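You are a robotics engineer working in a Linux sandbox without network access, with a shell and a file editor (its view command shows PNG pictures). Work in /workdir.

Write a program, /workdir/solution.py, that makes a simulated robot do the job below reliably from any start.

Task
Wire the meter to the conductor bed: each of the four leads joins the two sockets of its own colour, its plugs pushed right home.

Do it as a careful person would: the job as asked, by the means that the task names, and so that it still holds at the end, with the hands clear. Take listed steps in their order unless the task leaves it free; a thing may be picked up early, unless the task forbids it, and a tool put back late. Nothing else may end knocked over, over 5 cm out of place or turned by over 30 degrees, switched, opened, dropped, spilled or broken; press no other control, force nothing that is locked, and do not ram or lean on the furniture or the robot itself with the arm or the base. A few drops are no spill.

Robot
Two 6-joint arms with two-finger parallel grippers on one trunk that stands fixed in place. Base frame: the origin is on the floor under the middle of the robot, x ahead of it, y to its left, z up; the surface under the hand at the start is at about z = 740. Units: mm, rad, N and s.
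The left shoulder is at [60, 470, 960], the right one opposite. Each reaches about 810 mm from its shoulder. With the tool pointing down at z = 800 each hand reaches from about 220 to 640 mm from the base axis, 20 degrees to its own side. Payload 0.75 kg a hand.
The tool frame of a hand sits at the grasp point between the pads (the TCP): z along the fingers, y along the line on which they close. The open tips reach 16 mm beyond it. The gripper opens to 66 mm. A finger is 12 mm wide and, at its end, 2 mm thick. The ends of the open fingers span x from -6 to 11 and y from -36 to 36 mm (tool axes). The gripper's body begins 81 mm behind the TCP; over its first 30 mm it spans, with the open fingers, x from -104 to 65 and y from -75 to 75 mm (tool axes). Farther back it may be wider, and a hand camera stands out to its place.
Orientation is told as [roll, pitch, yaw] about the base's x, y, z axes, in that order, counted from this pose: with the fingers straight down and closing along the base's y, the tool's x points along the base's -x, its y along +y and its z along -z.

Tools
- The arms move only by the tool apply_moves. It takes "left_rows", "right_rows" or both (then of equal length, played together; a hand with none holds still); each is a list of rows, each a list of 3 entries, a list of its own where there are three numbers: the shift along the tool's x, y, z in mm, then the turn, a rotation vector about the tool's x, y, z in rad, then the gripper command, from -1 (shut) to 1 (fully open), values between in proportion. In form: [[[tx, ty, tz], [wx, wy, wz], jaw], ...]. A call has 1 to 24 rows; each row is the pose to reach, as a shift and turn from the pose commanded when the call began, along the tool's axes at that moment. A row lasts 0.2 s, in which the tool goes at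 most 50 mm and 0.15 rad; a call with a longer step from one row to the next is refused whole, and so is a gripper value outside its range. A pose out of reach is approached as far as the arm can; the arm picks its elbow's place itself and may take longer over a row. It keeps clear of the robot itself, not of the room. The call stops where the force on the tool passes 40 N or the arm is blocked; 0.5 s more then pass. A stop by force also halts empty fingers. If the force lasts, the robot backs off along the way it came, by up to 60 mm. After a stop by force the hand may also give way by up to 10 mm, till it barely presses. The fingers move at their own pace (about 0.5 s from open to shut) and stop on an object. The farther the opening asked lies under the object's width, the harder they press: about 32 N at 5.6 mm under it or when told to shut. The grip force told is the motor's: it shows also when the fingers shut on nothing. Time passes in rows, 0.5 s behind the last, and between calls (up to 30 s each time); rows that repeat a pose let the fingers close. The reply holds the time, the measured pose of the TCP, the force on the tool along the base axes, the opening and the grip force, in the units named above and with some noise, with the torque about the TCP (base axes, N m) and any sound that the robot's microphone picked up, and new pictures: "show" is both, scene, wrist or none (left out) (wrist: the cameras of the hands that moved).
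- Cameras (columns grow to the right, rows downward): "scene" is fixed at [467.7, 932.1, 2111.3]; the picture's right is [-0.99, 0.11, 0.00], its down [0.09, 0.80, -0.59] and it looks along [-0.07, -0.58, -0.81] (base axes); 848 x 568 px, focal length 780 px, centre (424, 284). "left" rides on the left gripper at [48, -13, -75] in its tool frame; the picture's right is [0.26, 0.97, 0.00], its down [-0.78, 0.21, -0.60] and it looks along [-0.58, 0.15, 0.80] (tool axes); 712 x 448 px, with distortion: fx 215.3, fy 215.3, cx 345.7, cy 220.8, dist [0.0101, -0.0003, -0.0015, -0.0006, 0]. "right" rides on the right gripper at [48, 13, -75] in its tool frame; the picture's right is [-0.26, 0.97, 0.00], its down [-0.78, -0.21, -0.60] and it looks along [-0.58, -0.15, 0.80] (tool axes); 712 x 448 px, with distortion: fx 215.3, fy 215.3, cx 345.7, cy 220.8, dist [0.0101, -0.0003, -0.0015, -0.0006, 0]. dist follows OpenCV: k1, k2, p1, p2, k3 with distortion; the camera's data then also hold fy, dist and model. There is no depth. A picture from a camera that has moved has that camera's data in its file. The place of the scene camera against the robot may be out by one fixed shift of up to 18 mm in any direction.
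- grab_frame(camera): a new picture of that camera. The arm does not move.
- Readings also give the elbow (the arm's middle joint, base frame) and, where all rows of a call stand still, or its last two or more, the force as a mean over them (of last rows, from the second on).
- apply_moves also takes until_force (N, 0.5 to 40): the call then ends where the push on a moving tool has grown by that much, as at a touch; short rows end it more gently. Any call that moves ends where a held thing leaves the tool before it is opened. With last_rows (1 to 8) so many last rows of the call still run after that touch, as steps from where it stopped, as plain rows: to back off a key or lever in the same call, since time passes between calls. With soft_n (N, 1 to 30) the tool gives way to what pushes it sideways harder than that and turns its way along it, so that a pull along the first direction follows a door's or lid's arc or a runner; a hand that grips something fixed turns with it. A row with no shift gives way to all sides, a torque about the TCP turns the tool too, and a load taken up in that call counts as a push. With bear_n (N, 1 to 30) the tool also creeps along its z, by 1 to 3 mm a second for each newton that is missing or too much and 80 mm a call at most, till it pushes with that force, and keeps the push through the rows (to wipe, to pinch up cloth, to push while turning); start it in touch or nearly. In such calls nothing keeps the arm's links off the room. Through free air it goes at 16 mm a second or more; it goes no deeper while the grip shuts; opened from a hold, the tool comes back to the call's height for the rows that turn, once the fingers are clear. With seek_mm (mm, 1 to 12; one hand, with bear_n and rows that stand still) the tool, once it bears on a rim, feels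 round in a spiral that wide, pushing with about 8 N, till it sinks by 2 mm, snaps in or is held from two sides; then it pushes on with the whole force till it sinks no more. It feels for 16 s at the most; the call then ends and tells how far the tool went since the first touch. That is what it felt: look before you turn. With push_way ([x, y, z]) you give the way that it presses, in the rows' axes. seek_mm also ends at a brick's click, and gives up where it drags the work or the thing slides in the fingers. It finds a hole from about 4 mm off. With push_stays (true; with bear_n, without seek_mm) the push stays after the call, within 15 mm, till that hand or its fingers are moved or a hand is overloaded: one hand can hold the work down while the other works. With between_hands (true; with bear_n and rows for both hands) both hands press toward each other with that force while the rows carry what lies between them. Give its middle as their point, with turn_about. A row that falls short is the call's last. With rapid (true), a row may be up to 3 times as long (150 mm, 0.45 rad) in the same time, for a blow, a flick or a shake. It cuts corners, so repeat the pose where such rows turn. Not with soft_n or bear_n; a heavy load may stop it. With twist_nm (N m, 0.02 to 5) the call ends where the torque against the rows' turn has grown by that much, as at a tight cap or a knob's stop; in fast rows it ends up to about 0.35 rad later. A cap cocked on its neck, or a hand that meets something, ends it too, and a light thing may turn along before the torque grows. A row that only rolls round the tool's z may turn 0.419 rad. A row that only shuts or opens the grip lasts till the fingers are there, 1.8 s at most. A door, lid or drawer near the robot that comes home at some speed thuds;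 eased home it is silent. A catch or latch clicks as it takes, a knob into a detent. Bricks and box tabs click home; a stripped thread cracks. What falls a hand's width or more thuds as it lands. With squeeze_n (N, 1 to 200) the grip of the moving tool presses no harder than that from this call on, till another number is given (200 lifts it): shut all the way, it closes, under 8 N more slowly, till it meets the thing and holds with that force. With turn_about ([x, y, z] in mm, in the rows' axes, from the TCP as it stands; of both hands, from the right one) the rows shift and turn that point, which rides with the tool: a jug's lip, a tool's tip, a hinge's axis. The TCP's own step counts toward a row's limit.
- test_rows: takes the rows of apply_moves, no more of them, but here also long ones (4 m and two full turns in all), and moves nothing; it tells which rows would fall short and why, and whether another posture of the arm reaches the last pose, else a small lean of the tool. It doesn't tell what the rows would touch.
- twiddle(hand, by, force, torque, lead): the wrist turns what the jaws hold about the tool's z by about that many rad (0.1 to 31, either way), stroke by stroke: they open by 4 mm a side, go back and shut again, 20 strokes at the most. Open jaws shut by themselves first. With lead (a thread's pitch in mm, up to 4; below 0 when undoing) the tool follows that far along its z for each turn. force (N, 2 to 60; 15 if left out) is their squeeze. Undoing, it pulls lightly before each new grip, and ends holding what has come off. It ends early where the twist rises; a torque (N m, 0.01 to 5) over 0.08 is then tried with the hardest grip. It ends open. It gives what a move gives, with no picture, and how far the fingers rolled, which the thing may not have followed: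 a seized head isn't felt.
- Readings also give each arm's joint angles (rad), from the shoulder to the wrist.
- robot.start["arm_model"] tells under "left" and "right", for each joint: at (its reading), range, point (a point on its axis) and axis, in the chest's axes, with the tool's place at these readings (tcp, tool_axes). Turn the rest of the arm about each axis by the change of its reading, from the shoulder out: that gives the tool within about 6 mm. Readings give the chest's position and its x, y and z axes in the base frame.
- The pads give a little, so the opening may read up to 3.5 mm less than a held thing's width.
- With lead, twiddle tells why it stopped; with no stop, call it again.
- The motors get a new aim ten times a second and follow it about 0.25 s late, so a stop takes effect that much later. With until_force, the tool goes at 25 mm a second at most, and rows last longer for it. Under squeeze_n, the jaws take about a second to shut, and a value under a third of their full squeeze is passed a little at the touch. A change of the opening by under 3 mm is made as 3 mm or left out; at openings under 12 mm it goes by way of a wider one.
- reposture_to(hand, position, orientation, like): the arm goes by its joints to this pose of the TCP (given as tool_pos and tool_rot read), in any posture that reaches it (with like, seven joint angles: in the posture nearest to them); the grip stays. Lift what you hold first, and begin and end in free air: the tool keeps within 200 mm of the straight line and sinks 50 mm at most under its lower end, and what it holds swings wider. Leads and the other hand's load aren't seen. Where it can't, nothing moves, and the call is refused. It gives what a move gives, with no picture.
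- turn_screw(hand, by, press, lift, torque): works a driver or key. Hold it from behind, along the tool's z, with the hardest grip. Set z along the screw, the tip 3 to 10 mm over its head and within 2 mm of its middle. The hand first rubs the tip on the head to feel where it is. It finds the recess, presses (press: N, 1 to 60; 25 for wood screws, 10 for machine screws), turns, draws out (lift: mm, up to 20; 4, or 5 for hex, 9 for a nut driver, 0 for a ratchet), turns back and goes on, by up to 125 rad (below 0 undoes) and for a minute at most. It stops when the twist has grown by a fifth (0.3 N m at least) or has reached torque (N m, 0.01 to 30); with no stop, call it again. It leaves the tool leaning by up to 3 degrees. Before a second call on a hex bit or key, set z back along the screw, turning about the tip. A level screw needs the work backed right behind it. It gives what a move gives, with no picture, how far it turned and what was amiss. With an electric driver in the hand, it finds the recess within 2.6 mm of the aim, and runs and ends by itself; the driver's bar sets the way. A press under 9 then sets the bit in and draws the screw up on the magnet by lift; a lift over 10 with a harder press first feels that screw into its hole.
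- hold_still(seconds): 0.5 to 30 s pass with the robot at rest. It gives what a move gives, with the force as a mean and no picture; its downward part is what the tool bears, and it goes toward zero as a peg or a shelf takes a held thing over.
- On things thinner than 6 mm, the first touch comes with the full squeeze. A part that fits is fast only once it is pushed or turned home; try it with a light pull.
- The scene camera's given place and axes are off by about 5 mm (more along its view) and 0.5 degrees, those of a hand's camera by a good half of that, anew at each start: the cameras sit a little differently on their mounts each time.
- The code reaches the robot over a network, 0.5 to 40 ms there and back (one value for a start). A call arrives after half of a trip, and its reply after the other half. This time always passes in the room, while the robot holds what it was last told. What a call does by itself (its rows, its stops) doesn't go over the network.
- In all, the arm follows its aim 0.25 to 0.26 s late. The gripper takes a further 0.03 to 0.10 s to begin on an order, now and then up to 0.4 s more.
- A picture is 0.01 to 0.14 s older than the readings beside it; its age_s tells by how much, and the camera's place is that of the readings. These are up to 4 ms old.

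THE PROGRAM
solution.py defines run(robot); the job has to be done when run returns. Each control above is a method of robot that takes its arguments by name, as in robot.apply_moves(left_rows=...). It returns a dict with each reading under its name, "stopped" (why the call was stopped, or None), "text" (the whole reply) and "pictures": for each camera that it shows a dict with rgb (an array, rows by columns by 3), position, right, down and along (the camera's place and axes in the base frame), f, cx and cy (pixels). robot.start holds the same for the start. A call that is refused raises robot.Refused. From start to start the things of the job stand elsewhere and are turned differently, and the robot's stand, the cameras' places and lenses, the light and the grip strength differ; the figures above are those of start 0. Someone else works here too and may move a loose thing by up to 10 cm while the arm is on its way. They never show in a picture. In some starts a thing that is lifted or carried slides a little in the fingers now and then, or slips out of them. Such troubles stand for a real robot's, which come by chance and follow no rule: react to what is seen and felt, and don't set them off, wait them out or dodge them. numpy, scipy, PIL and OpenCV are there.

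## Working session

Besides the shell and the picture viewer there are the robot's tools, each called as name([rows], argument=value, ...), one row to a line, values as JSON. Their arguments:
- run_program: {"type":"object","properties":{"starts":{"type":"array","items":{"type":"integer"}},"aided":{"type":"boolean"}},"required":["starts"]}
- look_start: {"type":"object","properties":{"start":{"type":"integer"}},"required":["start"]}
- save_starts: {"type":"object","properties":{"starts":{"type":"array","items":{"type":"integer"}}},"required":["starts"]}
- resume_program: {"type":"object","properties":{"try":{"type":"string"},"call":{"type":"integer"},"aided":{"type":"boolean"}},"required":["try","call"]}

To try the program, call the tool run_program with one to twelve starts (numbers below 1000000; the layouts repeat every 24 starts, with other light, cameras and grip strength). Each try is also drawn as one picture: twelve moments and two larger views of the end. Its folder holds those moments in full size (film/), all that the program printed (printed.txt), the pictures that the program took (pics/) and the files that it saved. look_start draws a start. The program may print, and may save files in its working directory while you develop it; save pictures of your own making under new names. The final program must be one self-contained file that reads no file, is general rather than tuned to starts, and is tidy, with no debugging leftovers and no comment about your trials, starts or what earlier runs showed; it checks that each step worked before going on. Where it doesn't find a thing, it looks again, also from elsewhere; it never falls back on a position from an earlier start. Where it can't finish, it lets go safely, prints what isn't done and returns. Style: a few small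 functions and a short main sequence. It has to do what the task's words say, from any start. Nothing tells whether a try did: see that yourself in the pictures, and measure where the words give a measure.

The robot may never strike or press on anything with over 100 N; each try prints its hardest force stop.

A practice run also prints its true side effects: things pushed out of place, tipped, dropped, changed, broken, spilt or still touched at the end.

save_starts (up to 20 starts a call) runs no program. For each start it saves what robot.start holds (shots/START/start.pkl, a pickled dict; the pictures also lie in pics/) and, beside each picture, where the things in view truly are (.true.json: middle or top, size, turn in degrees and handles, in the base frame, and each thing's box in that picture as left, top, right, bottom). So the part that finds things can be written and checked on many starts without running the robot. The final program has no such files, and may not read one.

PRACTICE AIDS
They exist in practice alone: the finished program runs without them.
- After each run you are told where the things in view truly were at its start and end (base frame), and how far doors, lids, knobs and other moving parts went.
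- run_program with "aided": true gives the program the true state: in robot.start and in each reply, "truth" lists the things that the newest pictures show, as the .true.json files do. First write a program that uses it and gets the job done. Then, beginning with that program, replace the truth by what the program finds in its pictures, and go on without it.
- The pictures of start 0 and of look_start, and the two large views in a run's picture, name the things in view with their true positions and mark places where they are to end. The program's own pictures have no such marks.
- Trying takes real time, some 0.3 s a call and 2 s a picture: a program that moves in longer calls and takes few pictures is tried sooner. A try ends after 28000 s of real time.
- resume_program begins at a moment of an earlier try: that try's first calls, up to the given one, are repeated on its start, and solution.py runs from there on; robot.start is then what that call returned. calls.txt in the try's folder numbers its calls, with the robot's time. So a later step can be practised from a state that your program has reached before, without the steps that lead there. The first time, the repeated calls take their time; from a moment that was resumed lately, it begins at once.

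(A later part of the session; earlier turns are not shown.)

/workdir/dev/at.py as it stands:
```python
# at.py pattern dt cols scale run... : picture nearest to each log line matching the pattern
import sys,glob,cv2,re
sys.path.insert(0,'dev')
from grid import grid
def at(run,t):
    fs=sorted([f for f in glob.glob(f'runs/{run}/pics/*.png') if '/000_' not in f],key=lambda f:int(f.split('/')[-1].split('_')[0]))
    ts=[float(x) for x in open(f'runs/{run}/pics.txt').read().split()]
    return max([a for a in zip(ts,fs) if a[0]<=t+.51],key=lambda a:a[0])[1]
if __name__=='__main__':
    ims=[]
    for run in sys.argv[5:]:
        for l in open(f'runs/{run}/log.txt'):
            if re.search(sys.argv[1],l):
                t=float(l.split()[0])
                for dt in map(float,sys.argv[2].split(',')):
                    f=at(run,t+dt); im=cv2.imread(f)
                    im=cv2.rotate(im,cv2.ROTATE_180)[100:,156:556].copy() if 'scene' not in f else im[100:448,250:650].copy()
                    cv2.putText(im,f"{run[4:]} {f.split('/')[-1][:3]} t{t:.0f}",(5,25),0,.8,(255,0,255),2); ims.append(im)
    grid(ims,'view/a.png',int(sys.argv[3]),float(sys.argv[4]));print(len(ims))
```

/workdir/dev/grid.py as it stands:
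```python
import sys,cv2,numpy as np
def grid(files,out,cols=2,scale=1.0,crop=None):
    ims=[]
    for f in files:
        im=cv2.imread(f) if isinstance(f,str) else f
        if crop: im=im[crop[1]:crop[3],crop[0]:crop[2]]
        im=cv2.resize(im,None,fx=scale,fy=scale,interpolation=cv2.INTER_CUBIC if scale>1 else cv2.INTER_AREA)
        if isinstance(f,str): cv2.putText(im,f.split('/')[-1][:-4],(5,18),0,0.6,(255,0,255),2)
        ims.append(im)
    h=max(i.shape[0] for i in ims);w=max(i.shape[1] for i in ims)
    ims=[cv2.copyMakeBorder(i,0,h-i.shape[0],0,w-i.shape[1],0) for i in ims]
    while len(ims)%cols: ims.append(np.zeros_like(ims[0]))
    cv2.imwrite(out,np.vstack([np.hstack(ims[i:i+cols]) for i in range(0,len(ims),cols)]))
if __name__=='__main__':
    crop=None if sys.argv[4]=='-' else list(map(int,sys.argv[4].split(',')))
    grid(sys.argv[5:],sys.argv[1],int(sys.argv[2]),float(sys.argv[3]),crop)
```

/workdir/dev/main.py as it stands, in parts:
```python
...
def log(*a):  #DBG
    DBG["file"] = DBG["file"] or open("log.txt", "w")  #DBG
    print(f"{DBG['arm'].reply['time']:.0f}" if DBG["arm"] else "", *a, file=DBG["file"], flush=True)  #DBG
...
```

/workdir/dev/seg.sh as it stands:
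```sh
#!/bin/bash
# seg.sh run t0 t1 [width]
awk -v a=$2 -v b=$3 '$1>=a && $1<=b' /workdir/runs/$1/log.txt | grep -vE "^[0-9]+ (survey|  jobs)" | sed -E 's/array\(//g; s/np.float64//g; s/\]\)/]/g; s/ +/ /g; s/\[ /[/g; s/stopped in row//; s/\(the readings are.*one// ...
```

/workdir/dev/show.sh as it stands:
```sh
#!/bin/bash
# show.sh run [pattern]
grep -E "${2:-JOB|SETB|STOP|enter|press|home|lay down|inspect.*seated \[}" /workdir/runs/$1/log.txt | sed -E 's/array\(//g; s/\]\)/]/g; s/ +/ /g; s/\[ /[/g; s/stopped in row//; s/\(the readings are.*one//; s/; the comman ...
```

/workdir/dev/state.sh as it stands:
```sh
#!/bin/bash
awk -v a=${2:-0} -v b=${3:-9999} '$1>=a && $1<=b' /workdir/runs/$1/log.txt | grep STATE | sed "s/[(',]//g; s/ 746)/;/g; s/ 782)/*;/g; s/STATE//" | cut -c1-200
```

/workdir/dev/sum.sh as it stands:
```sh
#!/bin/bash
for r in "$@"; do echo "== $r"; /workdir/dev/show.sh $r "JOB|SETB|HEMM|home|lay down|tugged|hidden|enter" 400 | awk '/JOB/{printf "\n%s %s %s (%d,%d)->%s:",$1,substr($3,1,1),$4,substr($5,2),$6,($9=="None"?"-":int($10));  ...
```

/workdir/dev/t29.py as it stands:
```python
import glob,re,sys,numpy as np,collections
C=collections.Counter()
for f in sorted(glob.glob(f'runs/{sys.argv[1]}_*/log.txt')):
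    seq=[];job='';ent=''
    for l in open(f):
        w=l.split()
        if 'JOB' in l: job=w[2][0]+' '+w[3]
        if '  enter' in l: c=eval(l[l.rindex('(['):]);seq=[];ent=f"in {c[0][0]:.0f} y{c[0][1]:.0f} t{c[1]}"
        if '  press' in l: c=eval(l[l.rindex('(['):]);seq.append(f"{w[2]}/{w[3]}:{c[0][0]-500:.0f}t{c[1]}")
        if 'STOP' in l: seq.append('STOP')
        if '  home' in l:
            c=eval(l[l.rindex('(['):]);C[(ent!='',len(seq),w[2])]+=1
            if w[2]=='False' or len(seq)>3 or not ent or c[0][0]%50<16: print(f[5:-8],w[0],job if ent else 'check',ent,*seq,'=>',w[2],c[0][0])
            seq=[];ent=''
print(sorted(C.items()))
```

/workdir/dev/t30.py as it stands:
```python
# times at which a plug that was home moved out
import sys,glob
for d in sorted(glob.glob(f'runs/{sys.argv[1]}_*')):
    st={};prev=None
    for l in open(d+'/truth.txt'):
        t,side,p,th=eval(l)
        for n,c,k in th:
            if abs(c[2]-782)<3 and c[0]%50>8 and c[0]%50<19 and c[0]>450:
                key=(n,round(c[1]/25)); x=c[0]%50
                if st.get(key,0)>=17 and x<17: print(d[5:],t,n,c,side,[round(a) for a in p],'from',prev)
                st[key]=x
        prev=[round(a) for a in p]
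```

run_program(starts=[3,10,12,14,15,17,18,20,21,22,23,5], aided=true)

```text
start 3: the program ran to its end; ended at 800 s after 407 calls; force stops 1, the hardest at 40 N; side effects: none; picture: runs/025_start3/film.png
truly, at the start (base frame, mm): blue meter lead middle [401.0, 284.0, 743.0]; blue banana plug middle [460.0, 128.0, 746.0], turned 86.0 degrees; blue banana plug middle [502.0, 172.0, 746.0], turned 45.0 degrees; red meter lead middle [387.0, 348.0, 744.0]; red banana plug middle [393.0, 189.0, 746.0], turned -78.0 degrees; red banana plug middle [432.0, 197.0, 746.0], turned -162.0 degrees; black meter lead middle [361.0, -154.0, 743.0]; black banana plug middle [369.0, 9.0, 746.0], turned -69.0 degrees; black banana plug middle [418.0, -15.0, 746.0], turned -169.0 degrees; yellow meter lead middle [278.0, -336.0, 743.0]; yellow banana plug middle [271.0, -177.0, 746.0], turned -71.0 degrees; yellow banana plug middle [324.0, -184.0, 746.0], turned 179.0 degrees
truly, at the end (base frame, mm): blue meter lead middle [388.0, -105.0, 761.0]; blue banana plug middle [517.0, -25.0, 782.0], turned 90.0 degrees; blue banana plug middle [517.0, -230.0, 782.0], turned -99.0 degrees; red meter lead middle [407.0, 203.0, 763.0]; red banana plug middle [517.0, 330.0, 782.0], turned -90.0 degrees; red banana plug middle [517.0, 75.0, 782.0], turned -91.0 degrees; black meter lead middle [406.0, -203.0, 769.0]; black banana plug middle [517.0, -330.0, 782.0], turned 90.0 degrees; black banana plug middle [517.0, -75.0, 782.0], turned -100.0 degrees; yellow meter lead middle [394.0, 96.0, 772.0]; yellow banana plug middle [517.0, 25.0, 782.0], turned -90.0 degrees; yellow banana plug middle [517.0, 230.0, 782.0], turned -90.0 degrees

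start 10: the program ran to its end; ended at 945 s after 473 calls; force stops 4, the hardest at 40 N; side effects: none; picture: runs/025_start10/film.png
truly, at the start (base frame, mm): blue meter lead middle [345.0, 146.0, 743.0]; blue banana plug middle [325.0, -15.0, 746.0], turned 43.0 degrees; blue banana plug middle [374.0, 7.0, 746.0], turned 178.0 degrees; red meter lead middle [291.0, 216.0, 743.0]; red banana plug middle [243.0, 64.0, 746.0], turned 73.0 degrees; red banana plug middle [297.0, 57.0, 746.0], turned 69.0 degrees; black meter lead middle [410.0, -199.0, 743.0]; black banana plug middle [391.0, -90.0, 746.0], turned -9.0 degrees; black banana plug middle [433.0, -56.0, 746.0], turned -64.0 degrees; yellow meter lead middle [351.0, -313.0, 743.0]; yellow banana plug middle [331.0, -156.0, 746.0], turned -66.0 degrees; yellow banana plug middle [385.0, -158.0, 746.0], turned -17.0 degrees
truly, at the end (base frame, mm): blue meter lead middle [395.0, -138.0, 767.0]; blue banana plug middle [517.0, -25.0, 782.0], turned 91.0 degrees; blue banana plug middle [517.0, -230.0, 782.0], turned 95.0 degrees; red meter lead middle [399.0, 202.0, 758.0]; red banana plug middle [517.0, 330.0, 782.0], turned -95.0 degrees; red banana plug middle [517.0, 75.0, 782.0], turned 96.0 degrees; black meter lead middle [430.0, -210.0, 757.0]; black banana plug middle [517.0, -330.0, 782.0], turned 93.0 degrees; black banana plug middle [517.0, -75.0, 782.0], turned -83.0 degrees; yellow meter lead middle [388.0, 130.0, 760.0]; yellow banana plug middle [517.0, 25.0, 782.0], turned -90.0 degrees; yellow banana plug middle [517.0, 230.0, 782.0], turned -140.0 degrees

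start 12: the program ran to its end; ended at 804 s after 412 calls; force stops 8, the hardest at 40 N; side effects: none; picture: runs/025_start12/film.png
truly, at the start (base frame, mm): blue meter lead middle [327.0, 162.0, 743.0]; blue banana plug middle [319.0, 3.0, 746.0], turned 51.0 degrees; blue banana plug middle [372.0, 10.0, 746.0], turned 176.0 degrees; red meter lead middle [319.0, 291.0, 743.0]; red banana plug middle [264.0, 136.0, 746.0], turned 99.0 degrees; red banana plug middle [310.0, 140.0, 746.0], turned -148.0 degrees; black meter lead middle [474.0, -108.0, 743.0]; black banana plug middle [420.0, 37.0, 746.0], turned -29.0 degrees; black banana plug middle [471.0, 54.0, 746.0], turned -112.0 degrees; yellow meter lead middle [302.0, -259.0, 743.0]; yellow banana plug middle [251.0, -109.0, 746.0], turned -55.0 degrees; yellow banana plug middle [304.0, -100.0, 746.0], turned -21.0 degrees
truly, at the end (base frame, mm): blue meter lead middle [370.0, -116.0, 764.0]; blue banana plug middle [517.0, -230.0, 782.0], turned 173.0 degrees; blue banana plug middle [517.0, -25.0, 782.0], turned -92.0 degrees; red meter lead middle [398.0, 203.0, 759.0]; red banana plug middle [517.0, 330.0, 782.0], turned -89.0 degrees; red banana plug middle [517.0, 75.0, 782.0], turned 83.0 degrees; black meter lead middle [457.0, -193.0, 756.0]; black banana plug middle [517.0, -75.0, 782.0], turned 90.0 degrees; black banana plug middle [517.0, -330.0, 782.0], turned -90.0 degrees; yellow meter lead middle [389.0, 127.0, 761.0]; yellow banana plug middle [517.0, 25.0, 782.0], turned -90.0 degrees; yellow banana plug middle [517.0, 230.0, 782.0], turned 91.0 degrees

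start 14: the program ran to its end; ended at 962 s after 479 calls; force stops 2, the hardest at 40 N; side effects: none; picture: runs/025_start14/film.png
truly, at the start (base frame, mm): blue meter lead middle [478.0, 104.0, 742.0]; blue banana plug middle [430.0, -42.0, 746.0], turned -2.0 degrees; red meter lead middle [371.0, 204.0, 743.0]; red banana plug middle [287.0, 68.0, 746.0], turned 59.0 degrees; red banana plug middle [337.0, 48.0, 746.0], turned 56.0 degrees; black meter lead middle [306.0, -198.0, 743.0]; black banana plug middle [321.0, -40.0, 746.0], turned -60.0 degrees; black banana plug middle [373.0, -54.0, 746.0], turned -148.0 degrees; yellow meter lead middle [447.0, -421.0, 743.0]; yellow banana plug middle [394.0, -271.0, 746.0], turned -55.0 degrees; yellow banana plug middle [448.0, -262.0, 746.0], turned -20.0 degrees
truly, at the end (base frame, mm): blue meter lead middle [370.0, -169.0, 757.0]; blue banana plug middle [517.0, -280.0, 782.0], turned 88.0 degrees; red meter lead middle [400.0, 151.0, 759.0]; red banana plug middle [517.0, 280.0, 782.0], turned 111.0 degrees; black meter lead middle [410.0, -258.0, 759.0]; black banana plug middle [517.0, -380.0, 782.0], turned 91.0 degrees; yellow meter lead middle [415.0, 100.0, 766.0]; yellow banana plug middle [517.0, 180.0, 782.0], turned -90.0 degrees

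start 15: the program ran to its end; ended at 770 s after 379 calls; force stops 0; side effects: none; picture: runs/025_start15/film.png
truly, at the start (base frame, mm): blue meter lead middle [420.0, 332.0, 743.0]; blue banana plug middle [437.0, 174.0, 746.0], turned 105.0 degrees; blue banana plug middle [489.0, 189.0, 746.0], turned 157.0 degrees; red meter lead middle [379.0, 210.0, 743.0]; red banana plug middle [341.0, 75.0, 746.0], turned -5.0 degrees; red banana plug middle [388.0, 48.0, 746.0], turned 115.0 degrees; black meter lead middle [438.0, -203.0, 743.0]; black banana plug middle [423.0, -44.0, 746.0], turned -50.0 degrees; black banana plug middle [477.0, -48.0, 746.0], turned -137.0 degrees; yellow meter lead middle [316.0, -294.0, 743.0]; yellow banana plug middle [342.0, -137.0, 746.0], turned -83.0 degrees; yellow banana plug middle [393.0, -155.0, 746.0], turned -49.0 degrees
truly, at the end (base frame, mm): blue meter lead middle [429.0, -46.0, 772.0]; blue banana plug middle [517.0, -230.0, 782.0], turned -91.0 degrees; blue banana plug middle [517.0, -25.0, 782.0], turned 90.0 degrees; red meter lead middle [400.0, 192.0, 760.0]; red banana plug middle [517.0, 330.0, 782.0], turned -91.0 degrees; red banana plug middle [517.0, 75.0, 782.0], turned 122.0 degrees; black meter lead middle [463.0, -216.0, 765.0]; black banana plug middle [517.0, -75.0, 782.0], turned -85.0 degrees; black banana plug middle [517.0, -330.0, 782.0], turned -89.0 degrees; yellow meter lead middle [401.0, 74.0, 763.0]; yellow banana plug middle [517.0, 230.0, 782.0], turned 96.0 degrees; yellow banana plug middle [517.0, 25.0, 782.0], turned -90.0 degrees

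start 17: the program ran to its end; ended at 717 s after 354 calls; force stops 0; side effects: none; picture: runs/025_start17/film.png
truly, at the start (base frame, mm): blue meter lead middle [416.0, 217.0, 744.0]; blue banana plug middle [350.0, 75.0, 746.0], turned 150.0 degrees; blue banana plug middle [402.0, 60.0, 746.0], turned 145.0 degrees; red meter lead middle [338.0, 352.0, 743.0]; red banana plug middle [336.0, 192.0, 746.0], turned 79.0 degrees; red banana plug middle [390.0, 201.0, 746.0], turned 100.0 degrees; black meter lead middle [351.0, -293.0, 743.0]; black banana plug middle [368.0, -134.0, 746.0], turned -61.0 degrees; black banana plug middle [420.0, -149.0, 746.0], turned -149.0 degrees; yellow meter lead middle [279.0, -170.0, 743.0]; yellow banana plug middle [235.0, -17.0, 746.0], turned -58.0 degrees; yellow banana plug middle [289.0, -11.0, 746.0], turned -24.0 degrees
truly, at the end (base frame, mm): blue meter lead middle [375.0, -100.0, 758.0]; blue banana plug middle [517.0, -230.0, 782.0], turned 122.0 degrees; blue banana plug middle [517.0, -25.0, 782.0], turned 91.0 degrees; red meter lead middle [398.0, 203.0, 759.0]; red banana plug middle [517.0, 330.0, 782.0], turned -90.0 degrees; red banana plug middle [517.0, 75.0, 782.0], turned 99.0 degrees; black meter lead middle [456.0, -250.0, 760.0]; black banana plug middle [517.0, -330.0, 782.0], turned 90.0 degrees; black banana plug middle [517.0, -75.0, 782.0], turned 112.0 degrees; yellow meter lead middle [378.0, 94.0, 759.0]; yellow banana plug middle [517.0, 230.0, 782.0], turned 113.0 degrees; yellow banana plug middle [517.0, 25.0, 782.0], turned -89.0 degrees

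start 18: the program ran to its end; ended at 784 s after 377 calls; force stops 1, the hardest at 40 N; side effects: none; picture: runs/025_start18/film.png
truly, at the start (base frame, mm): blue meter lead middle [484.0, 245.0, 743.0]; blue banana plug middle [413.0, 114.0, 746.0], turned 39.0 degrees; blue banana plug middle [458.0, 84.0, 746.0], turned 101.0 degrees; red meter lead middle [247.0, 183.0, 743.0]; red banana plug middle [242.0, 23.0, 746.0], turned 89.0 degrees; red banana plug middle [296.0, 31.0, 746.0], turned 86.0 degrees; black meter lead middle [303.0, -265.0, 743.0]; black banana plug middle [353.0, -116.0, 746.0], turned 2.0 degrees; black banana plug middle [401.0, -139.0, 746.0], turned -71.0 degrees; yellow meter lead middle [340.0, -161.0, 743.0]; yellow banana plug middle [382.0, -11.0, 746.0], turned -52.0 degrees; yellow banana plug middle [434.0, -29.0, 746.0], turned -63.0 degrees
truly, at the end (base frame, mm): blue meter lead middle [449.0, -62.0, 772.0]; blue banana plug middle [517.0, -25.0, 782.0], turned -91.0 degrees; blue banana plug middle [517.0, -230.0, 782.0], turned 83.0 degrees; red meter lead middle [404.0, 182.0, 760.0]; red banana plug middle [517.0, 330.0, 782.0], turned -92.0 degrees; red banana plug middle [517.0, 75.0, 782.0], turned -107.0 degrees; black meter lead middle [375.0, -201.0, 759.0]; black banana plug middle [517.0, -75.0, 782.0], turned 165.0 degrees; black banana plug middle [517.0, -330.0, 782.0], turned 92.0 degrees; yellow meter lead middle [369.0, 126.0, 758.0]; yellow banana plug middle [517.0, 230.0, 782.0], turned 102.0 degrees; yellow banana plug middle [517.0, 25.0, 782.0], turned -91.0 degrees

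start 20: the program ran to its end; ended at 812 s after 421 calls; force stops 2, the hardest at 40 N; side effects: none; picture: runs/025_start20/film.png
truly, at the start (base frame, mm): blue meter lead middle [416.0, 243.0, 743.0]; blue banana plug middle [368.0, 91.0, 746.0], turned 86.0 degrees; blue banana plug middle [421.0, 84.0, 746.0], turned 131.0 degrees; red meter lead middle [239.0, 337.0, 743.0]; red banana plug middle [270.0, 180.0, 746.0], turned 90.0 degrees; red banana plug middle [321.0, 200.0, 746.0], turned 112.0 degrees; black meter lead middle [309.0, -256.0, 743.0]; black banana plug middle [369.0, -109.0, 746.0], turned -46.0 degrees; black banana plug middle [416.0, -137.0, 746.0], turned -176.0 degrees; yellow meter lead middle [363.0, -321.0, 744.0]; yellow banana plug middle [254.0, -201.0, 746.0], turned 128.0 degrees; yellow banana plug middle [299.0, -180.0, 747.0], turned 128.0 degrees
truly, at the end (base frame, mm): blue meter lead middle [398.0, -72.0, 761.0]; blue banana plug middle [517.0, -230.0, 782.0], turned -91.0 degrees; blue banana plug middle [517.0, -25.0, 782.0], turned 90.0 degrees; red meter lead middle [397.0, 202.0, 761.0]; red banana plug middle [517.0, 330.0, 782.0], turned -92.0 degrees; red banana plug middle [517.0, 75.0, 782.0], turned -91.0 degrees; black meter lead middle [375.0, -203.0, 759.0]; black banana plug middle [517.0, -75.0, 782.0], turned -96.0 degrees; black banana plug middle [517.0, -330.0, 782.0], turned 90.0 degrees; yellow meter lead middle [404.0, 102.0, 759.0]; yellow banana plug middle [517.0, 25.0, 782.0], turned -90.0 degrees; yellow banana plug middle [517.0, 230.0, 782.0], turned -93.0 degrees

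start 21: the program ran to its end; ended at 836 s after 416 calls; force stops 1, the hardest at 40 N; side effects: none; picture: runs/025_start21/film.png
truly, at the start (base frame, mm): blue meter lead middle [295.0, 239.0, 745.0]; blue banana plug middle [368.0, 99.0, 746.0], turned -126.0 degrees; blue banana plug middle [413.0, 129.0, 746.0], turned -145.0 degrees; red meter lead middle [260.0, 234.0, 743.0]; red banana plug middle [250.0, 79.0, 746.0], turned 26.0 degrees; red banana plug middle [310.0, 78.0, 746.0], turned 5.0 degrees; black meter lead middle [436.0, -204.0, 743.0]; black banana plug middle [396.0, -50.0, 746.0], turned -41.0 degrees; black banana plug middle [450.0, -45.0, 746.0], turned -128.0 degrees; yellow meter lead middle [390.0, -343.0, 743.0]; yellow banana plug middle [286.0, -222.0, 746.0], turned -33.0 degrees; yellow banana plug middle [333.0, -194.0, 746.0], turned 1.0 degrees
truly, at the end (base frame, mm): blue meter lead middle [418.0, -73.0, 769.0]; blue banana plug middle [517.0, -25.0, 782.0], turned 90.0 degrees; blue banana plug middle [517.0, -230.0, 782.0], turned -91.0 degrees; red meter lead middle [410.0, 146.0, 770.0]; red banana plug middle [517.0, 330.0, 782.0], turned -93.0 degrees; red banana plug middle [517.0, 74.0, 782.0], turned 90.0 degrees; black meter lead middle [450.0, -226.0, 763.0]; black banana plug middle [517.0, -75.0, 782.0], turned -99.0 degrees; black banana plug middle [517.0, -330.0, 782.0], turned 94.0 degrees; yellow meter lead middle [381.0, 105.0, 770.0]; yellow banana plug middle [517.0, 25.0, 782.0], turned -90.0 degrees; yellow banana plug middle [517.0, 230.0, 782.0], turned 112.0 degrees

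start 22: the program ran to its end; ended at 736 s after 366 calls; force stops 0; side effects: none; picture: runs/025_start22/film.png
truly, at the start (base frame, mm): blue meter lead middle [476.0, 247.0, 743.0]; blue banana plug middle [419.0, 104.0, 746.0], turned 90.0 degrees; blue banana plug middle [470.0, 85.0, 746.0], turned 98.0 degrees; red meter lead middle [325.0, 222.0, 743.0]; red banana plug middle [291.0, 66.0, 746.0], turned 79.0 degrees; red banana plug middle [345.0, 64.0, 746.0], turned 75.0 degrees; black meter lead middle [437.0, -253.0, 743.0]; black banana plug middle [395.0, -103.0, 746.0], turned 4.0 degrees; black banana plug middle [449.0, -91.0, 746.0], turned -136.0 degrees; yellow meter lead middle [384.0, -351.0, 743.0]; yellow banana plug middle [291.0, -212.0, 746.0], turned -20.0 degrees; yellow banana plug middle [345.0, -207.0, 746.0], turned 11.0 degrees
truly, at the end (base frame, mm): blue meter lead middle [371.0, -166.0, 769.0]; blue banana plug middle [517.0, -75.0, 782.0], turned -90.0 degrees; blue banana plug middle [517.0, -280.0, 782.0], turned -90.0 degrees; red meter lead middle [376.0, 153.0, 757.0]; red banana plug middle [517.0, 25.0, 782.0], turned 91.0 degrees; red banana plug middle [517.0, 280.0, 782.0], turned -90.0 degrees; black meter lead middle [375.0, -254.0, 759.0]; black banana plug middle [517.0, -125.0, 782.0], turned -92.0 degrees; black banana plug middle [517.0, -380.0, 782.0], turned 84.0 degrees; yellow meter lead middle [388.0, 77.0, 760.0]; yellow banana plug middle [517.0, -25.0, 782.0], turned -91.0 degrees; yellow banana plug middle [517.0, 180.0, 782.0], turned -91.0 degrees

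start 23: the program ran to its end; ended at 727 s after 366 calls; force stops 3, the hardest at 40 N; side effects: none; picture: runs/025_start23/film.png
truly, at the start (base frame, mm): blue meter lead middle [368.0, 273.0, 743.0]; blue banana plug middle [390.0, 112.0, 746.0], turned 19.0 degrees; blue banana plug middle [447.0, 135.0, 746.0], turned 24.0 degrees; red meter lead middle [352.0, 296.0, 745.0]; red banana plug middle [273.0, 157.0, 746.0], turned -17.0 degrees; red banana plug middle [320.0, 142.0, 746.0], turned -106.0 degrees; black meter lead middle [305.0, -250.0, 743.0]; black banana plug middle [359.0, -100.0, 746.0], turned -75.0 degrees; black banana plug middle [406.0, -127.0, 746.0], turned -162.0 degrees; yellow meter lead middle [272.0, -140.0, 743.0]; yellow banana plug middle [315.0, 13.0, 746.0], turned -90.0 degrees; yellow banana plug middle [364.0, -10.0, 746.0], turned -55.0 degrees
truly, at the end (base frame, mm): blue meter lead middle [422.0, -56.0, 768.0]; blue banana plug middle [517.0, -230.0, 782.0], turned 86.0 degrees; blue banana plug middle [517.0, -25.0, 782.0], turned 90.0 degrees; red meter lead middle [425.0, 156.0, 768.0]; red banana plug middle [517.0, 330.0, 782.0], turned -91.0 degrees; red banana plug middle [517.0, 75.0, 782.0], turned 92.0 degrees; black meter lead middle [376.0, -205.0, 757.0]; black banana plug middle [517.0, -75.0, 782.0], turned -92.0 degrees; black banana plug middle [517.0, -330.0, 782.0], turned 90.0 degrees; yellow meter lead middle [383.0, 89.0, 761.0]; yellow banana plug middle [517.0, 230.0, 782.0], turned 93.0 degrees; yellow banana plug middle [517.0, 25.0, 782.0], turned -89.0 degrees

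start 5: the program ran to its end; ended at 1051 s after 519 calls; force stops 2, the hardest at 40 N; side effects: none; picture: runs/025_start5/film.png
truly, at the start (base frame, mm): blue meter lead middle [409.0, 288.0, 743.0]; blue banana plug middle [441.0, 132.0, 746.0], turned 115.0 degrees; blue banana plug middle [491.0, 152.0, 746.0], turned 161.0 degrees; red meter lead middle [343.0, 135.0, 743.0]; red banana plug middle [267.0, -5.0, 746.0], turned 63.0 degrees; red banana plug middle [318.0, -22.0, 746.0], turned 59.0 degrees; black meter lead middle [465.0, -328.0, 743.0]; black banana plug middle [384.0, -197.0, 746.0], turned 14.0 degrees; black banana plug middle [430.0, -170.0, 746.0], turned -101.0 degrees; yellow meter lead middle [350.0, -196.0, 743.0]; yellow banana plug middle [372.0, -54.0, 746.0], turned -35.0 degrees; yellow banana plug middle [426.0, -53.0, 746.0], turned -120.0 degrees
truly, at the end (base frame, mm): blue meter lead middle [390.0, -180.0, 757.0]; blue banana plug middle [517.0, -75.0, 782.0], turned 123.0 degrees; blue banana plug middle [517.0, -280.0, 782.0], turned 89.0 degrees; red meter lead middle [405.0, 154.0, 760.0]; red banana plug middle [517.0, 280.0, 782.0], turned -92.0 degrees; red banana plug middle [517.0, 25.0, 782.0], turned 102.0 degrees; black meter lead middle [382.0, -263.0, 761.0]; black banana plug middle [517.0, -380.0, 782.0], turned 89.0 degrees; black banana plug middle [517.0, -125.0, 782.0], turned 127.0 degrees; yellow meter lead middle [375.0, 98.0, 765.0]; yellow banana plug middle [517.0, 180.0, 782.0], turned 89.0 degrees; yellow banana plug middle [517.0, -25.0, 782.0], turned -94.0 degrees
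```

```bash
cd /workdir; cat > dev/sum2.sh <<'E'
#!/bin/bash
for r in /workdir/runs/$1_*; do /workdir/dev/sum.sh $(basename $r) | tr '\n' ' ' | sed 's/->[-0-9]*:/:/g; s/SETBACK the/!/g; s/black/k/g; s/yellow/y/g; s/blue/b/g; s/ red/ r/g; s/ H/ /g; s/ c all (0,0)/ CHECK/g'; echo; done
E
chmod +x dev/sum2.sh; dev/sum2.sh 025; python3 dev/t30.py 025; python3 dev/t29.py 025 | grep -v "check  22/0:17" | cut -c1-150; grep -h STOP runs/025_*/log.txt | sed -E 's/^[0-9]+ STOP stopped in row [0-9]+//; s/\(the readings.*//' | cut -c1-70 | sort | uniq -c
```

```text
== 025_start10  55 l r (246,60): e F T 135 l r (298,52): e e T 202 r k (434,-46): lay 248 r k (391,-79): e F T 331 r k (332,-43): e T 388 l b (521,98): EM tug 426 l b (317,30): e e e T 496 r y (333,-144): e T 548 l b (490,-23): ! place is out of reach; 567 r y (405,-220): EM tug 617 l y (439,-62): e T 673 r b (484,-23): lay 704 r b (527,-110): EM tug 735 r b (459,-91): e F T 805 CHECK: F F F F F F F F 
== 025_start12  56 l r (271,136): e T 117 r b (322,-12): e T 178 r k (476,47): e F T 255 l r (324,157): e T 315 r y (254,-108): e F T 378 r k (423,12): e T 439 r b (447,-26): ! move was stopped; 464 r b (510,-72): ! move was stopped; 484 l y (311,-143): ! move was stopped; 521 l y (383,-52): e T 578 r b (523,-62): EM tug 627 r b (380,-10): e T 663 CHECK: F F F F F F F F 
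== 025_start14  100 l r (288,55): e T 164 l r (357,97): e T 215 r k (332,-45): e F T 290 r k (383,-54): e e e F T 396 l b (493,-73): lay 434 r b (446,-55): lay 470 r b (250,-157): e T 518 r y (461,-278): e T 570 r b (439,-146): EM tug 618 r b (379,-207): e F T 684 r y (365,-265): ! plug is not where it was seen; 708 r y (363,-265): ! plug is not where it was seen; 736 r y (364,-264): EM tug 765 l y (301,-69): e T 821 CHECK: F F F F F F F F 
== 025_start15  56 l r (340,60): e F T 145 l r (395,55): e T 196 r k (487,-35): e F F 281 r k (424,-46): e T 333 l b (497,176): e T 398 r y (412,-135): e T 447 l y (295,73): e T 498 l b (257,122): lay 530 r b (376,-23): ! plug has shifted in the fingers; 569 r b (364,-83): e F T 626 CHECK: T F F F F F F F 
== 025_start17  56 r k (437,-156): e T 107 r k (368,-108): e T 158 l b (406,47): e T 214 r y (279,17): e T 269 l r (337,180): e T 323 l b (348,58): lay 354 l r (393,188): e T 403 r b (345,-92): e F T 500 l y (226,6): e T 551 CHECK: F F F F F F F F F 
== 025_start18  55 l r (252,13): e F T 135 r y (443,-19): e T 188 l y (410,54): e T 248 r k (423,-147): e T 310 r k (321,90): EM tug 365 r k (350,-33): e T 424 l b (470,84): lay 465 l r (303,92): e T 516 r b (246,-20): e F T 601 r b (390,-140): e T 642 CHECK: F F F F F F F F 
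== 025_start20  57 r y (258,-204): e F T 136 l r (270,151): e T 198 l y (347,-148): e T 254 l b (428,57): e T 306 l r (313,167): e T 354 r k (574,-407): ! plug is not where it was seen; 377 r b (343,10): lay 409 r b (368,-82): e T 461 r k (385,-112): e e e ! plug has shifted in the fingers; 534 r k (328,-120): e F T 597 r k (413,-187): e e F T 672 CHECK: F F F F F F F F 
== 025_start21  55 l r (253,66): lay 98 l r (309,-24): e T 151 r k (455,-58): e F T 227 r k (399,-116): e T 283 l b (407,105): e e T 348 l r (355,38): e T 394 r y (293,-243): e T 447 l b (441,195): lay 476 r b (410,1): lay 512 r b (311,-150): e T 562 r y (459,-154): EM tug 596 l y (349,-37): lay 627 l y (330,105): e F T 691 CHECK: F F F F F F F F 
== 025_start22  55 r y (291,-203): e T 110 l r (298,50): e T 167 l r (355,46): e T 227 r k (472,-95): e T 293 r k (405,-293): e T 346 r y (401,-112): lay 375 l b (486,81): lay 418 l y (400,-123): e T 470 r b (456,53): lay 504 r b (306,-127): e T 551 r b (360,-137): e T 597 CHECK: F F F F F F F F 
== 025_start23  56 l r (278,156): e T 115 r k (412,-127): e F T 188 r k (371,-102): e T 236 l y (324,8): e T 290 r y (403,-32): e T 347 l b (471,114): e F F T 419 l r (336,73): e F T 497 r b (394,-38): lay 530 r b (346,-67): e F T 588 CHECK: F F F F F F F F 
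== 025_start3  56 r k (439,-24): e T 111 r k (381,12): e T 165 r y (281,-170): e T 224 l r (459,180): e e T 290 l r (279,80): ! plug has shifted in the fingers; 330 l r (377,70): e T 376 l b (531,159): lay 410 l b (462,111): e F T 470 r b (349,-131): e T 522 r y (442,-223): EM tug 555 l y (330,-56): lay 585 l y (319,103): e e F T 657 CHECK: F F F F F F F F 
== 025_start5  56 l r (266,-3): e T 118 l r (342,60): e T 173 r k (431,-159): lay 220 r k (313,-95): e F T 292 r y (442,-47): e T 342 r k (470,-232): e e F T 423 l y (473,2): EM ! move was stopped; 467 r y (469,53): EM tug 502 l y (333,71): e F T 571 l b (497,144): EM tug 611 l b (511,147): EM ! move was stopped; 642 r b (393,48): EM tug 701 r b (415,-65): e T 747 l b (488,160): EM ! move was stopped; 815 l b (446,196): lay 848 r b (343,43): e F T 912 CHECK: F F F F F F F F 
025_start10 527.8 yel [510.0, 24.0, 782.0] right [490, 29, 797] from [487, 30, 796]
025_start10 691.3 blu [516.0, -26.0, 783.0] right [380, -133, 816] from [429, -8, 818]
025_start12 455.1 bla [516.0, -75.0, 781.0] right [454, -63, 788] from [486, -62, 789]
025_start12 503.9 blu [516.0, -228.0, 783.0] left [353, -47, 871] from [297, -109, 817]
025_start5 456.6 yel [516.0, -25.0, 783.0] right [375, -7, 845] from [360, -37, 816]
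025_start5 631.5 yel [516.0, 179.0, 784.0] left [395, 155, 858] from [409, 171, 818]
025_start10 110 l red in 510 y330 t87 22/0:11t87 25/0:12t87 28/0:14t88 => False 514.0
025_start10 304 r black in 509 y-330 t87 22/0:11t87 25/0:11t87 28/0:12t87 => False 511.0
025_start10 778 r blue in 509 y-230 t95 22/0:9t95 25/0:9t95 28/0:10t95 => False 509.0
025_start10 801 check  22/0:11t93 25/0:13t92 28/0:17t90 => True 517.0
025_start10 889 check  STOP => False 517.0
025_start12 229 r black in 508 y-331 t88 22/0:10t87 25/0:11t87 28/0:13t87 => False 512.0
025_start12 354 r yellow in 512 y25 t92 STOP => False 512.0
025_start14 265 r black in 509 y-126 t88 22/0:11t88 25/0:12t88 28/0:13t88 => False 512.0
025_start14 369 r black in 508 y-380 t85 22/0:9t85 25/0:10t85 28/0:10t86 => False 510.0
025_start14 659 r blue in 508 y-280 t88 22/0:10t87 25/0:12t88 28/0:13t88 => False 512.0
025_start14 899 check  STOP => False 517.0
025_start15 116 l red in 507 y330 t85 22/0:9t85 25/0:10t85 28/0:10t85 => False 510.0
025_start15 134 check  22/0:13t91 25/0:17t90 => True 517.0
025_start15 249 r black in 506 y-331 t87 22/0:9t84 25/0:9t85 28/0:10t86 => False 510.0
025_start15 271 check  22/0:12t88 25/0:13t88 28/0:14t88 => False 514.0
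025_start15 607 r blue in 508 y-231 t84 22/0:9t85 25/0:10t86 28/0:10t86 => False 510.0
025_start15 622 check  22/0:16t89 => True 517.0
025_start17 446 r blue in 510 y-230 t87 22/0:10t87 25/0:11t87 28/0:12t87 => False 512.0
025_start18 109 l red in 509 y330 t85 22/0:10t86 25/0:11t86 28/0:11t87 => False 511.0
025_start18 574 r blue in 508 y-230 t84 22/0:9t84 25/0:9t84 28/0:9t85 => False 509.0
025_start20 110 r yellow in 510 y24 t88 22/0:10t87 25/0:11t87 STOP => False 512.0
025_start20 573 r black in 507 y-75 t90 22/0:11t88 25/0:12t88 28/0:13t88 => False 513.0
025_start20 650 r black in 506 y-330 t87 22/0:10t85 25/0:10t86 28/0:11t86 => False 510.0
025_start20 668 check  22/0:15t89 25/0:17t89 => True 517.0
025_start21 200 r black in 509 y-331 t87 22/0:10t87 25/0:12t87 28/0:14t88 => False 514.0
025_start21 668 l yellow in 506 y230 t85 22/0:9t85 25/0:10t85 28/0:11t86 => False 510.0
025_start21 687 check  22/0:13t91 25/0:17t89 => True 517.0
025_start23 162 r black in 506 y-330 t87 22/0:10t86 25/0:11t86 28/0:11t87 => False 511.0
025_start23 177 check  22/0:16t90 => True 517.0
025_start23 383 l blue in 512 y-25 t88 STOP => False 512.0
025_start23 394 check  STOP => False 512.0
025_start23 471 l red in 507 y75 t86 22/0:9t85 25/0:10t86 28/0:12t87 => False 512.0
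025_start23 570 r blue in 509 y-231 t86 22/0:10t87 25/0:12t87 28/0:13t88 => False 512.0
025_start3 444 l blue in 509 y-24 t87 22/0:12t88 STOP => False 512.0
025_start3 638 l yellow in 507 y230 t85 22/0:9t85 25/0:10t85 28/0:11t87 => False 510.0
025_start5 267 r black in 506 y-125 t88 22/0:10t87 25/0:11t87 28/0:12t87 => False 511.0
025_start5 397 r black in 509 y-380 t87 22/0:10t87 25/0:11t87 28/0:12t88 => False 512.0
025_start5 412 check  22/0:16t90 => True 517.0
025_start5 546 l yellow in 508 y180 t88 22/0:10t86 25/0:11t87 28/0:13t88 => False 512.0
025_start5 893 r blue in 509 y-280 t85 22/0:10t85 25/0:11t86 28/0:13t88 => False 512.0
[((False, 1, 'False'), 96), ((False, 1, 'True'), 25), ((False, 2, 'True'), 3), ((False, 3, 'False'), 2), ((False, 3, 'True'), 1), ((True, 1, 'False'),
      2  (left hand): the arm was blocked; the commanded pose is now the measu
     13  (left hand): the force on the tool passed its limit at 40 N 
      1  (right hand): the arm was blocked; the commanded pose is now the meas
     11  (right hand): the force on the tool passed its limit at 40 N 
```

```bash
cd /workdir && dev/seg.sh 025_start12 439 512 190 | grep -v STATE | cut -c1-190; dev/state.sh 025_start12 430 530;  dev/seg.sh 025_start5 423 460 190 | grep -vE "STATE|again 24"; dev/seg.sh 025_start5 611 636 190 | grep -vE "STATE|again 24"; dev/seg.sh 025_start5 747 800 190 | grep -vE "STATE|again 24"; dev/state.sh 025_start5 420 820
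```

```text
439 JOB right blue [447.62 -26.97 746.2 ] -> [526.05 -20.92 781.22]
444 again 60 [] ([506.0, -66.0, 746.0], 90, -131.0)
446 again 130 [([516.4 , -81.36, 751.21], -41, [1. , 0.99, 0.18, 1.35])] ([506.0, -66.0, 746.0], 90, -131.0)
448 again 60 [([515.69, -75.89, 748.3 ], -40, [1. , 0.94, 0.18, 1.36])] ([506.0, -66.0, 746.0], 90, -131.0)
448 grip 69.67 [22. 30.] room 2 0.17
449 again 24 [([514.94, -74.05, 748.58], -39, [1. , 0.96, 0.5 , 1.35])] ([506.0, -66.0, 746.0], 90, -131.0)
451 STOP  7 (right hand): the force on the tool passed its limit at 40 N  [486.4 -62. 788.8]
451 SETBACK the move was stopped
464 JOB right blue [510.56 -72.51 746.2 ] -> [526.05 -20.92 781.22]
468 again 60 [([516.29, -76.29, 748.98], -40, [1. , 0.96, 0.3 , 1.35])] ([506.0, -66.0, 746.0], 90, -131.0)
468 grip 69.38 [22. 30.] room 2 0.29
470 again 24 [([515.01, -74.19, 747.91], -40, [1. , 0.99, 0.5 , 1.35])] ([506.0, -66.0, 746.0], 90, -131.0)
472 STOP  8 (right hand): the force on the tool passed its limit at 40 N  [487.1 -60.2 786.6]
472 SETBACK the move was stopped
484 JOB left yellow [311.02 -143.67 746.2 ] -> [525.59 231.64 782.69]
493 again 60 [([314.9 , -132.05, 741.45], -49, [1. , 0.9 , 0. , 1.36])] ([300.0, -131.0, 746.0], 90, -141.0)
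493 grip 0.0 [22. 0.] room 24 0.0
495 again 24 [([310.87, -132.92, 740.84], -49, [1. , 0.92, 0. , 1.35])] ([300.0, -131.0, 746.0], 90, -141.0)
497 down 2.5 [3.25 0.03 1.71] [0.9, -1.9, 10.0]
500 shut [4.45 0.13 1.01] 11.8
502 held [12.97 0.15 -0.97 -0.03 -0. 0.93 0.87] 11.8 0.0
504 STOP  5 (left hand): the force on the tool passed its limit at 40 N  [353.3 -47.3 871.2]
504 SETBACK the move was stopped
507 STOP  3 (left hand): the force on the tool passed its limit at 40 N  [358.4 -42.5 868.1]
510 STOP  3 (left hand): the force on the tool passed its limit at 40 N  [360.9 -39.1 865.4]
439  [blu 517 -230*; blu 506 -66; red 517 330*; red 517 75*; bla 517 -75*; bla 517 -330*; yel 517 25*; yel 300 -131;]
464  [blu 517 -230*; blu 506 -66; red 517 330*; red 517 75*; bla 516 -75*; bla 517 -330*; yel 517 25*; yel 300 -131;]
484  [blu 517 -230*; blu 506 -66; red 517 330*; red 517 75*; bla 515 -75*; bla 517 -330*; yel 517 25*; yel 300 -131;]
521  [blu 515 -230*; blu 507 -70; red 517 330*; red 517 75*; bla 515 -75*; bla 517 -330*; yel 517 25*; yel 358 -61;]
423 JOB left yellow [473.93 2.43 746.2 ] -> [521.78 170.15 787.29]
434 again 60 [([476.37, -13.58, 751. ], 16, [0.77, 0.84, 0.5 , 1.04])] ([469.0, -9.0, 746.0], 90, -72.0)
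434 grip 61.22 [22. -10.] room -2 0.5
434 HEMMED
443 piece 8 [(50, [382.84, -8.64, 746.2 ], [0.99, 0.13, 0. ], [0.69, 0. ], (0.38))]
450 down 2.5 [1.62 0.39 1.56] [0.4, 2.1, 11.5]
453 shut [-0.68 3.69 1.36] 2.4
453 tug [476.37 -13.58 751. ] [362.88 -19.69 757.64] 113.84 [302.04 44.47 853.85] [302.04 20.78 765.64]
457 STOP  9 (right hand): the arm was blocked [375. -6.7 844.7]
457 SETBACK the move was stopped
611 JOB left blue [511.57 147.1 746.2 ] -> None
614 again 60 [([505.16, 137.79, 748.07], -17, [1. , 0.93, 0.06, 1.35])] ([500.0, 148.0, 746.0], 90, -154.0)
614 grip 61.78 [22. 0.] room -6 0.05
614 HEMMED
618 piece 18 [(93, [454.95, 163.39, 746.2 ], [0.97, -0.26, -0. ], [0.64, 0.29], (0.38))]
624 down 2.5 [0.78 -0.72 2.36] [-3.4, 1.3, 15.5]
626 STOP  1 (left hand): the force on the tool passed its limit at 40 N  [429.8 165.5 759.9]
628 shut [4.38 6.98 2.36] 2.8
628 tug [505.16 137.79 748.07] [425.42 158.62 757.64] 82.96 [232.04 15.53 830. ] [232.04 17.6 765.64]
632 STOP  9 (left hand): the arm was blocked [394.7 155.4 858.5]
632 SETBACK the move was stopped
747 JOB left blue [488.99 160.02 746.2 ] -> None
747 HEMMED
753 piece 14 [(81, [375.71, 187.42, 746.2 ], [-0.99, 0.13, 0. ], [0.75, 0.09], (0.38))]
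765 down 2.5 [1.33 -0.07 -2.64] [-8.2, 6.5, 4.8]
766 down 5.5 [1.53 -0.37 -2.84] [8.3, -5.6, 11.6]
767 shut [4.23 6.43 -2.74] 2.4
767 tug [488.99 160.02 746.2 ] [393.67 182.37 757.64] 98.57 [232.04 -14.47 838.57] [232.04 -1.47 765.64]
771 STOP  9 (left hand): the arm was blocked [386.2 158.2 856.6]
771 SETBACK the move was stopped
423  [blu 441 132; blu 491 152; red 517 280*; red 517 25*; bla 517 -380*; bla 517 -125*; yel 469 -9; yel 517 -25*;]
467  [blu 441 132; blu 491 152; red 517 280*; red 517 25*; bla 517 -380*; bla 517 -125*; yel 466 38; yel 516 -25*;]
502  [blu 441 132; blu 491 152; red 517 280*; red 517 25*; bla 517 -380*; bla 517 -125*; yel 331 58; yel 516 -25*;]
571  [blu 441 132; blu 491 152; red 517 280*; red 517 25*; bla 517 -380*; bla 517 -125*; yel 517 180*; yel 516 -25*;]
611  [blu 376 52; blu 500 148; red 517 280*; red 517 25*; bla 517 -380*; bla 517 -125*; yel 517 180*; yel 516 -25*;]
642  [blu 383 55; blu 468 127 747) red 517 280*; red 517 25*; bla 517 -380*; bla 517 -125*; yel 516 180*; yel 516 -25*;]
701  [blu 405 -58; blu 470 131 747) red 517 280*; red 517 25*; bla 517 -380*; bla 517 -125*; yel 516 180*; yel 516 -25*;]
747  [blu 517 -75*; blu 471 144; red 517 280*; red 517 25*; bla 517 -380*; bla 517 -125*; yel 516 180*; yel 516 -25*;]
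788  [blu 517 -75*; blu 436 184 749) red 517 280*; red 517 25*; bla 517 -380*; bla 517 -125*; yel 515 180*; yel 516 -25*;]
```

```bash
cd /workdir && python3 - <<'E'
import sys,cv2
sys.path.insert(0,'dev')
from at import at
from grid import grid
ims=[]
for run,ts in (('025_start12',(449,484,495,502,521)),('025_start5',(443,448,623,764,773))):
    for t in ts:
        f=at(run,t);im=cv2.imread(f)
        im=cv2.rotate(im,cv2.ROTATE_180)[90:,126:586].copy() if 'scene' not in f else cv2.resize(im[150:365,180:456],(460,358))
        cv2.putText(im,f"{run[9:]} t{t}",(5,25),0,.8,(255,0,255),2);ims.append(im)
grid(ims,'view/a.png',5,.8)
E
python3 - <<'E'
import glob,re,numpy as np
rows=[]
for f in sorted(glob.glob('/workdir/runs/02[345]_*/log.txt')):
    L=open(f).read().splitlines()
    for i,l in enumerate(L):
        if '  grip ' in l:
            room=int(l.split('room')[1].split()[0]);o='?'
            for m in L[i+1:i+14]:
                if 'HEMMED' in m: o='hem';break
                if 'STOP' in m: o='STOP';break
                if 'SETBACK' in m: o='set';break
                if '  held' in m: o='ok';break
            if 0<=room<16 or o=='STOP': rows.append((room,o))
print(' '.join(f'{r}{o}' for r,o in sorted(rows)))
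E
```

```text
0hem 0ok 1hem 1set 2STOP 2STOP 2ok 2set 3STOP 3hem 4ok 6STOP 6ok 6ok 6ok 6ok 7hem 7ok 7ok 8ok 8set 9ok 9ok 9ok 10ok 10ok 11hem 11set 12STOP 12ok 12ok 12ok 12ok 12ok 12ok 12ok 12set 13ok 13ok 13ok 13ok 13ok 13ok 13ok 13ok 13ok 13ok 14STOP 14STOP 14ok 14ok 14ok 14ok 14ok 14ok 14ok 14ok 14ok 15STOP 15hem 15hem 15ok 15ok 15ok 15ok 15ok 15ok 15ok 15ok 15ok 15ok 15ok 15set 15set 18STOP 25STOP 29STOP 30STOP 43STOP 45STOP 47STOP 59STOP 60STOP 62STOP 71STOP 79STOP 81STOP
```

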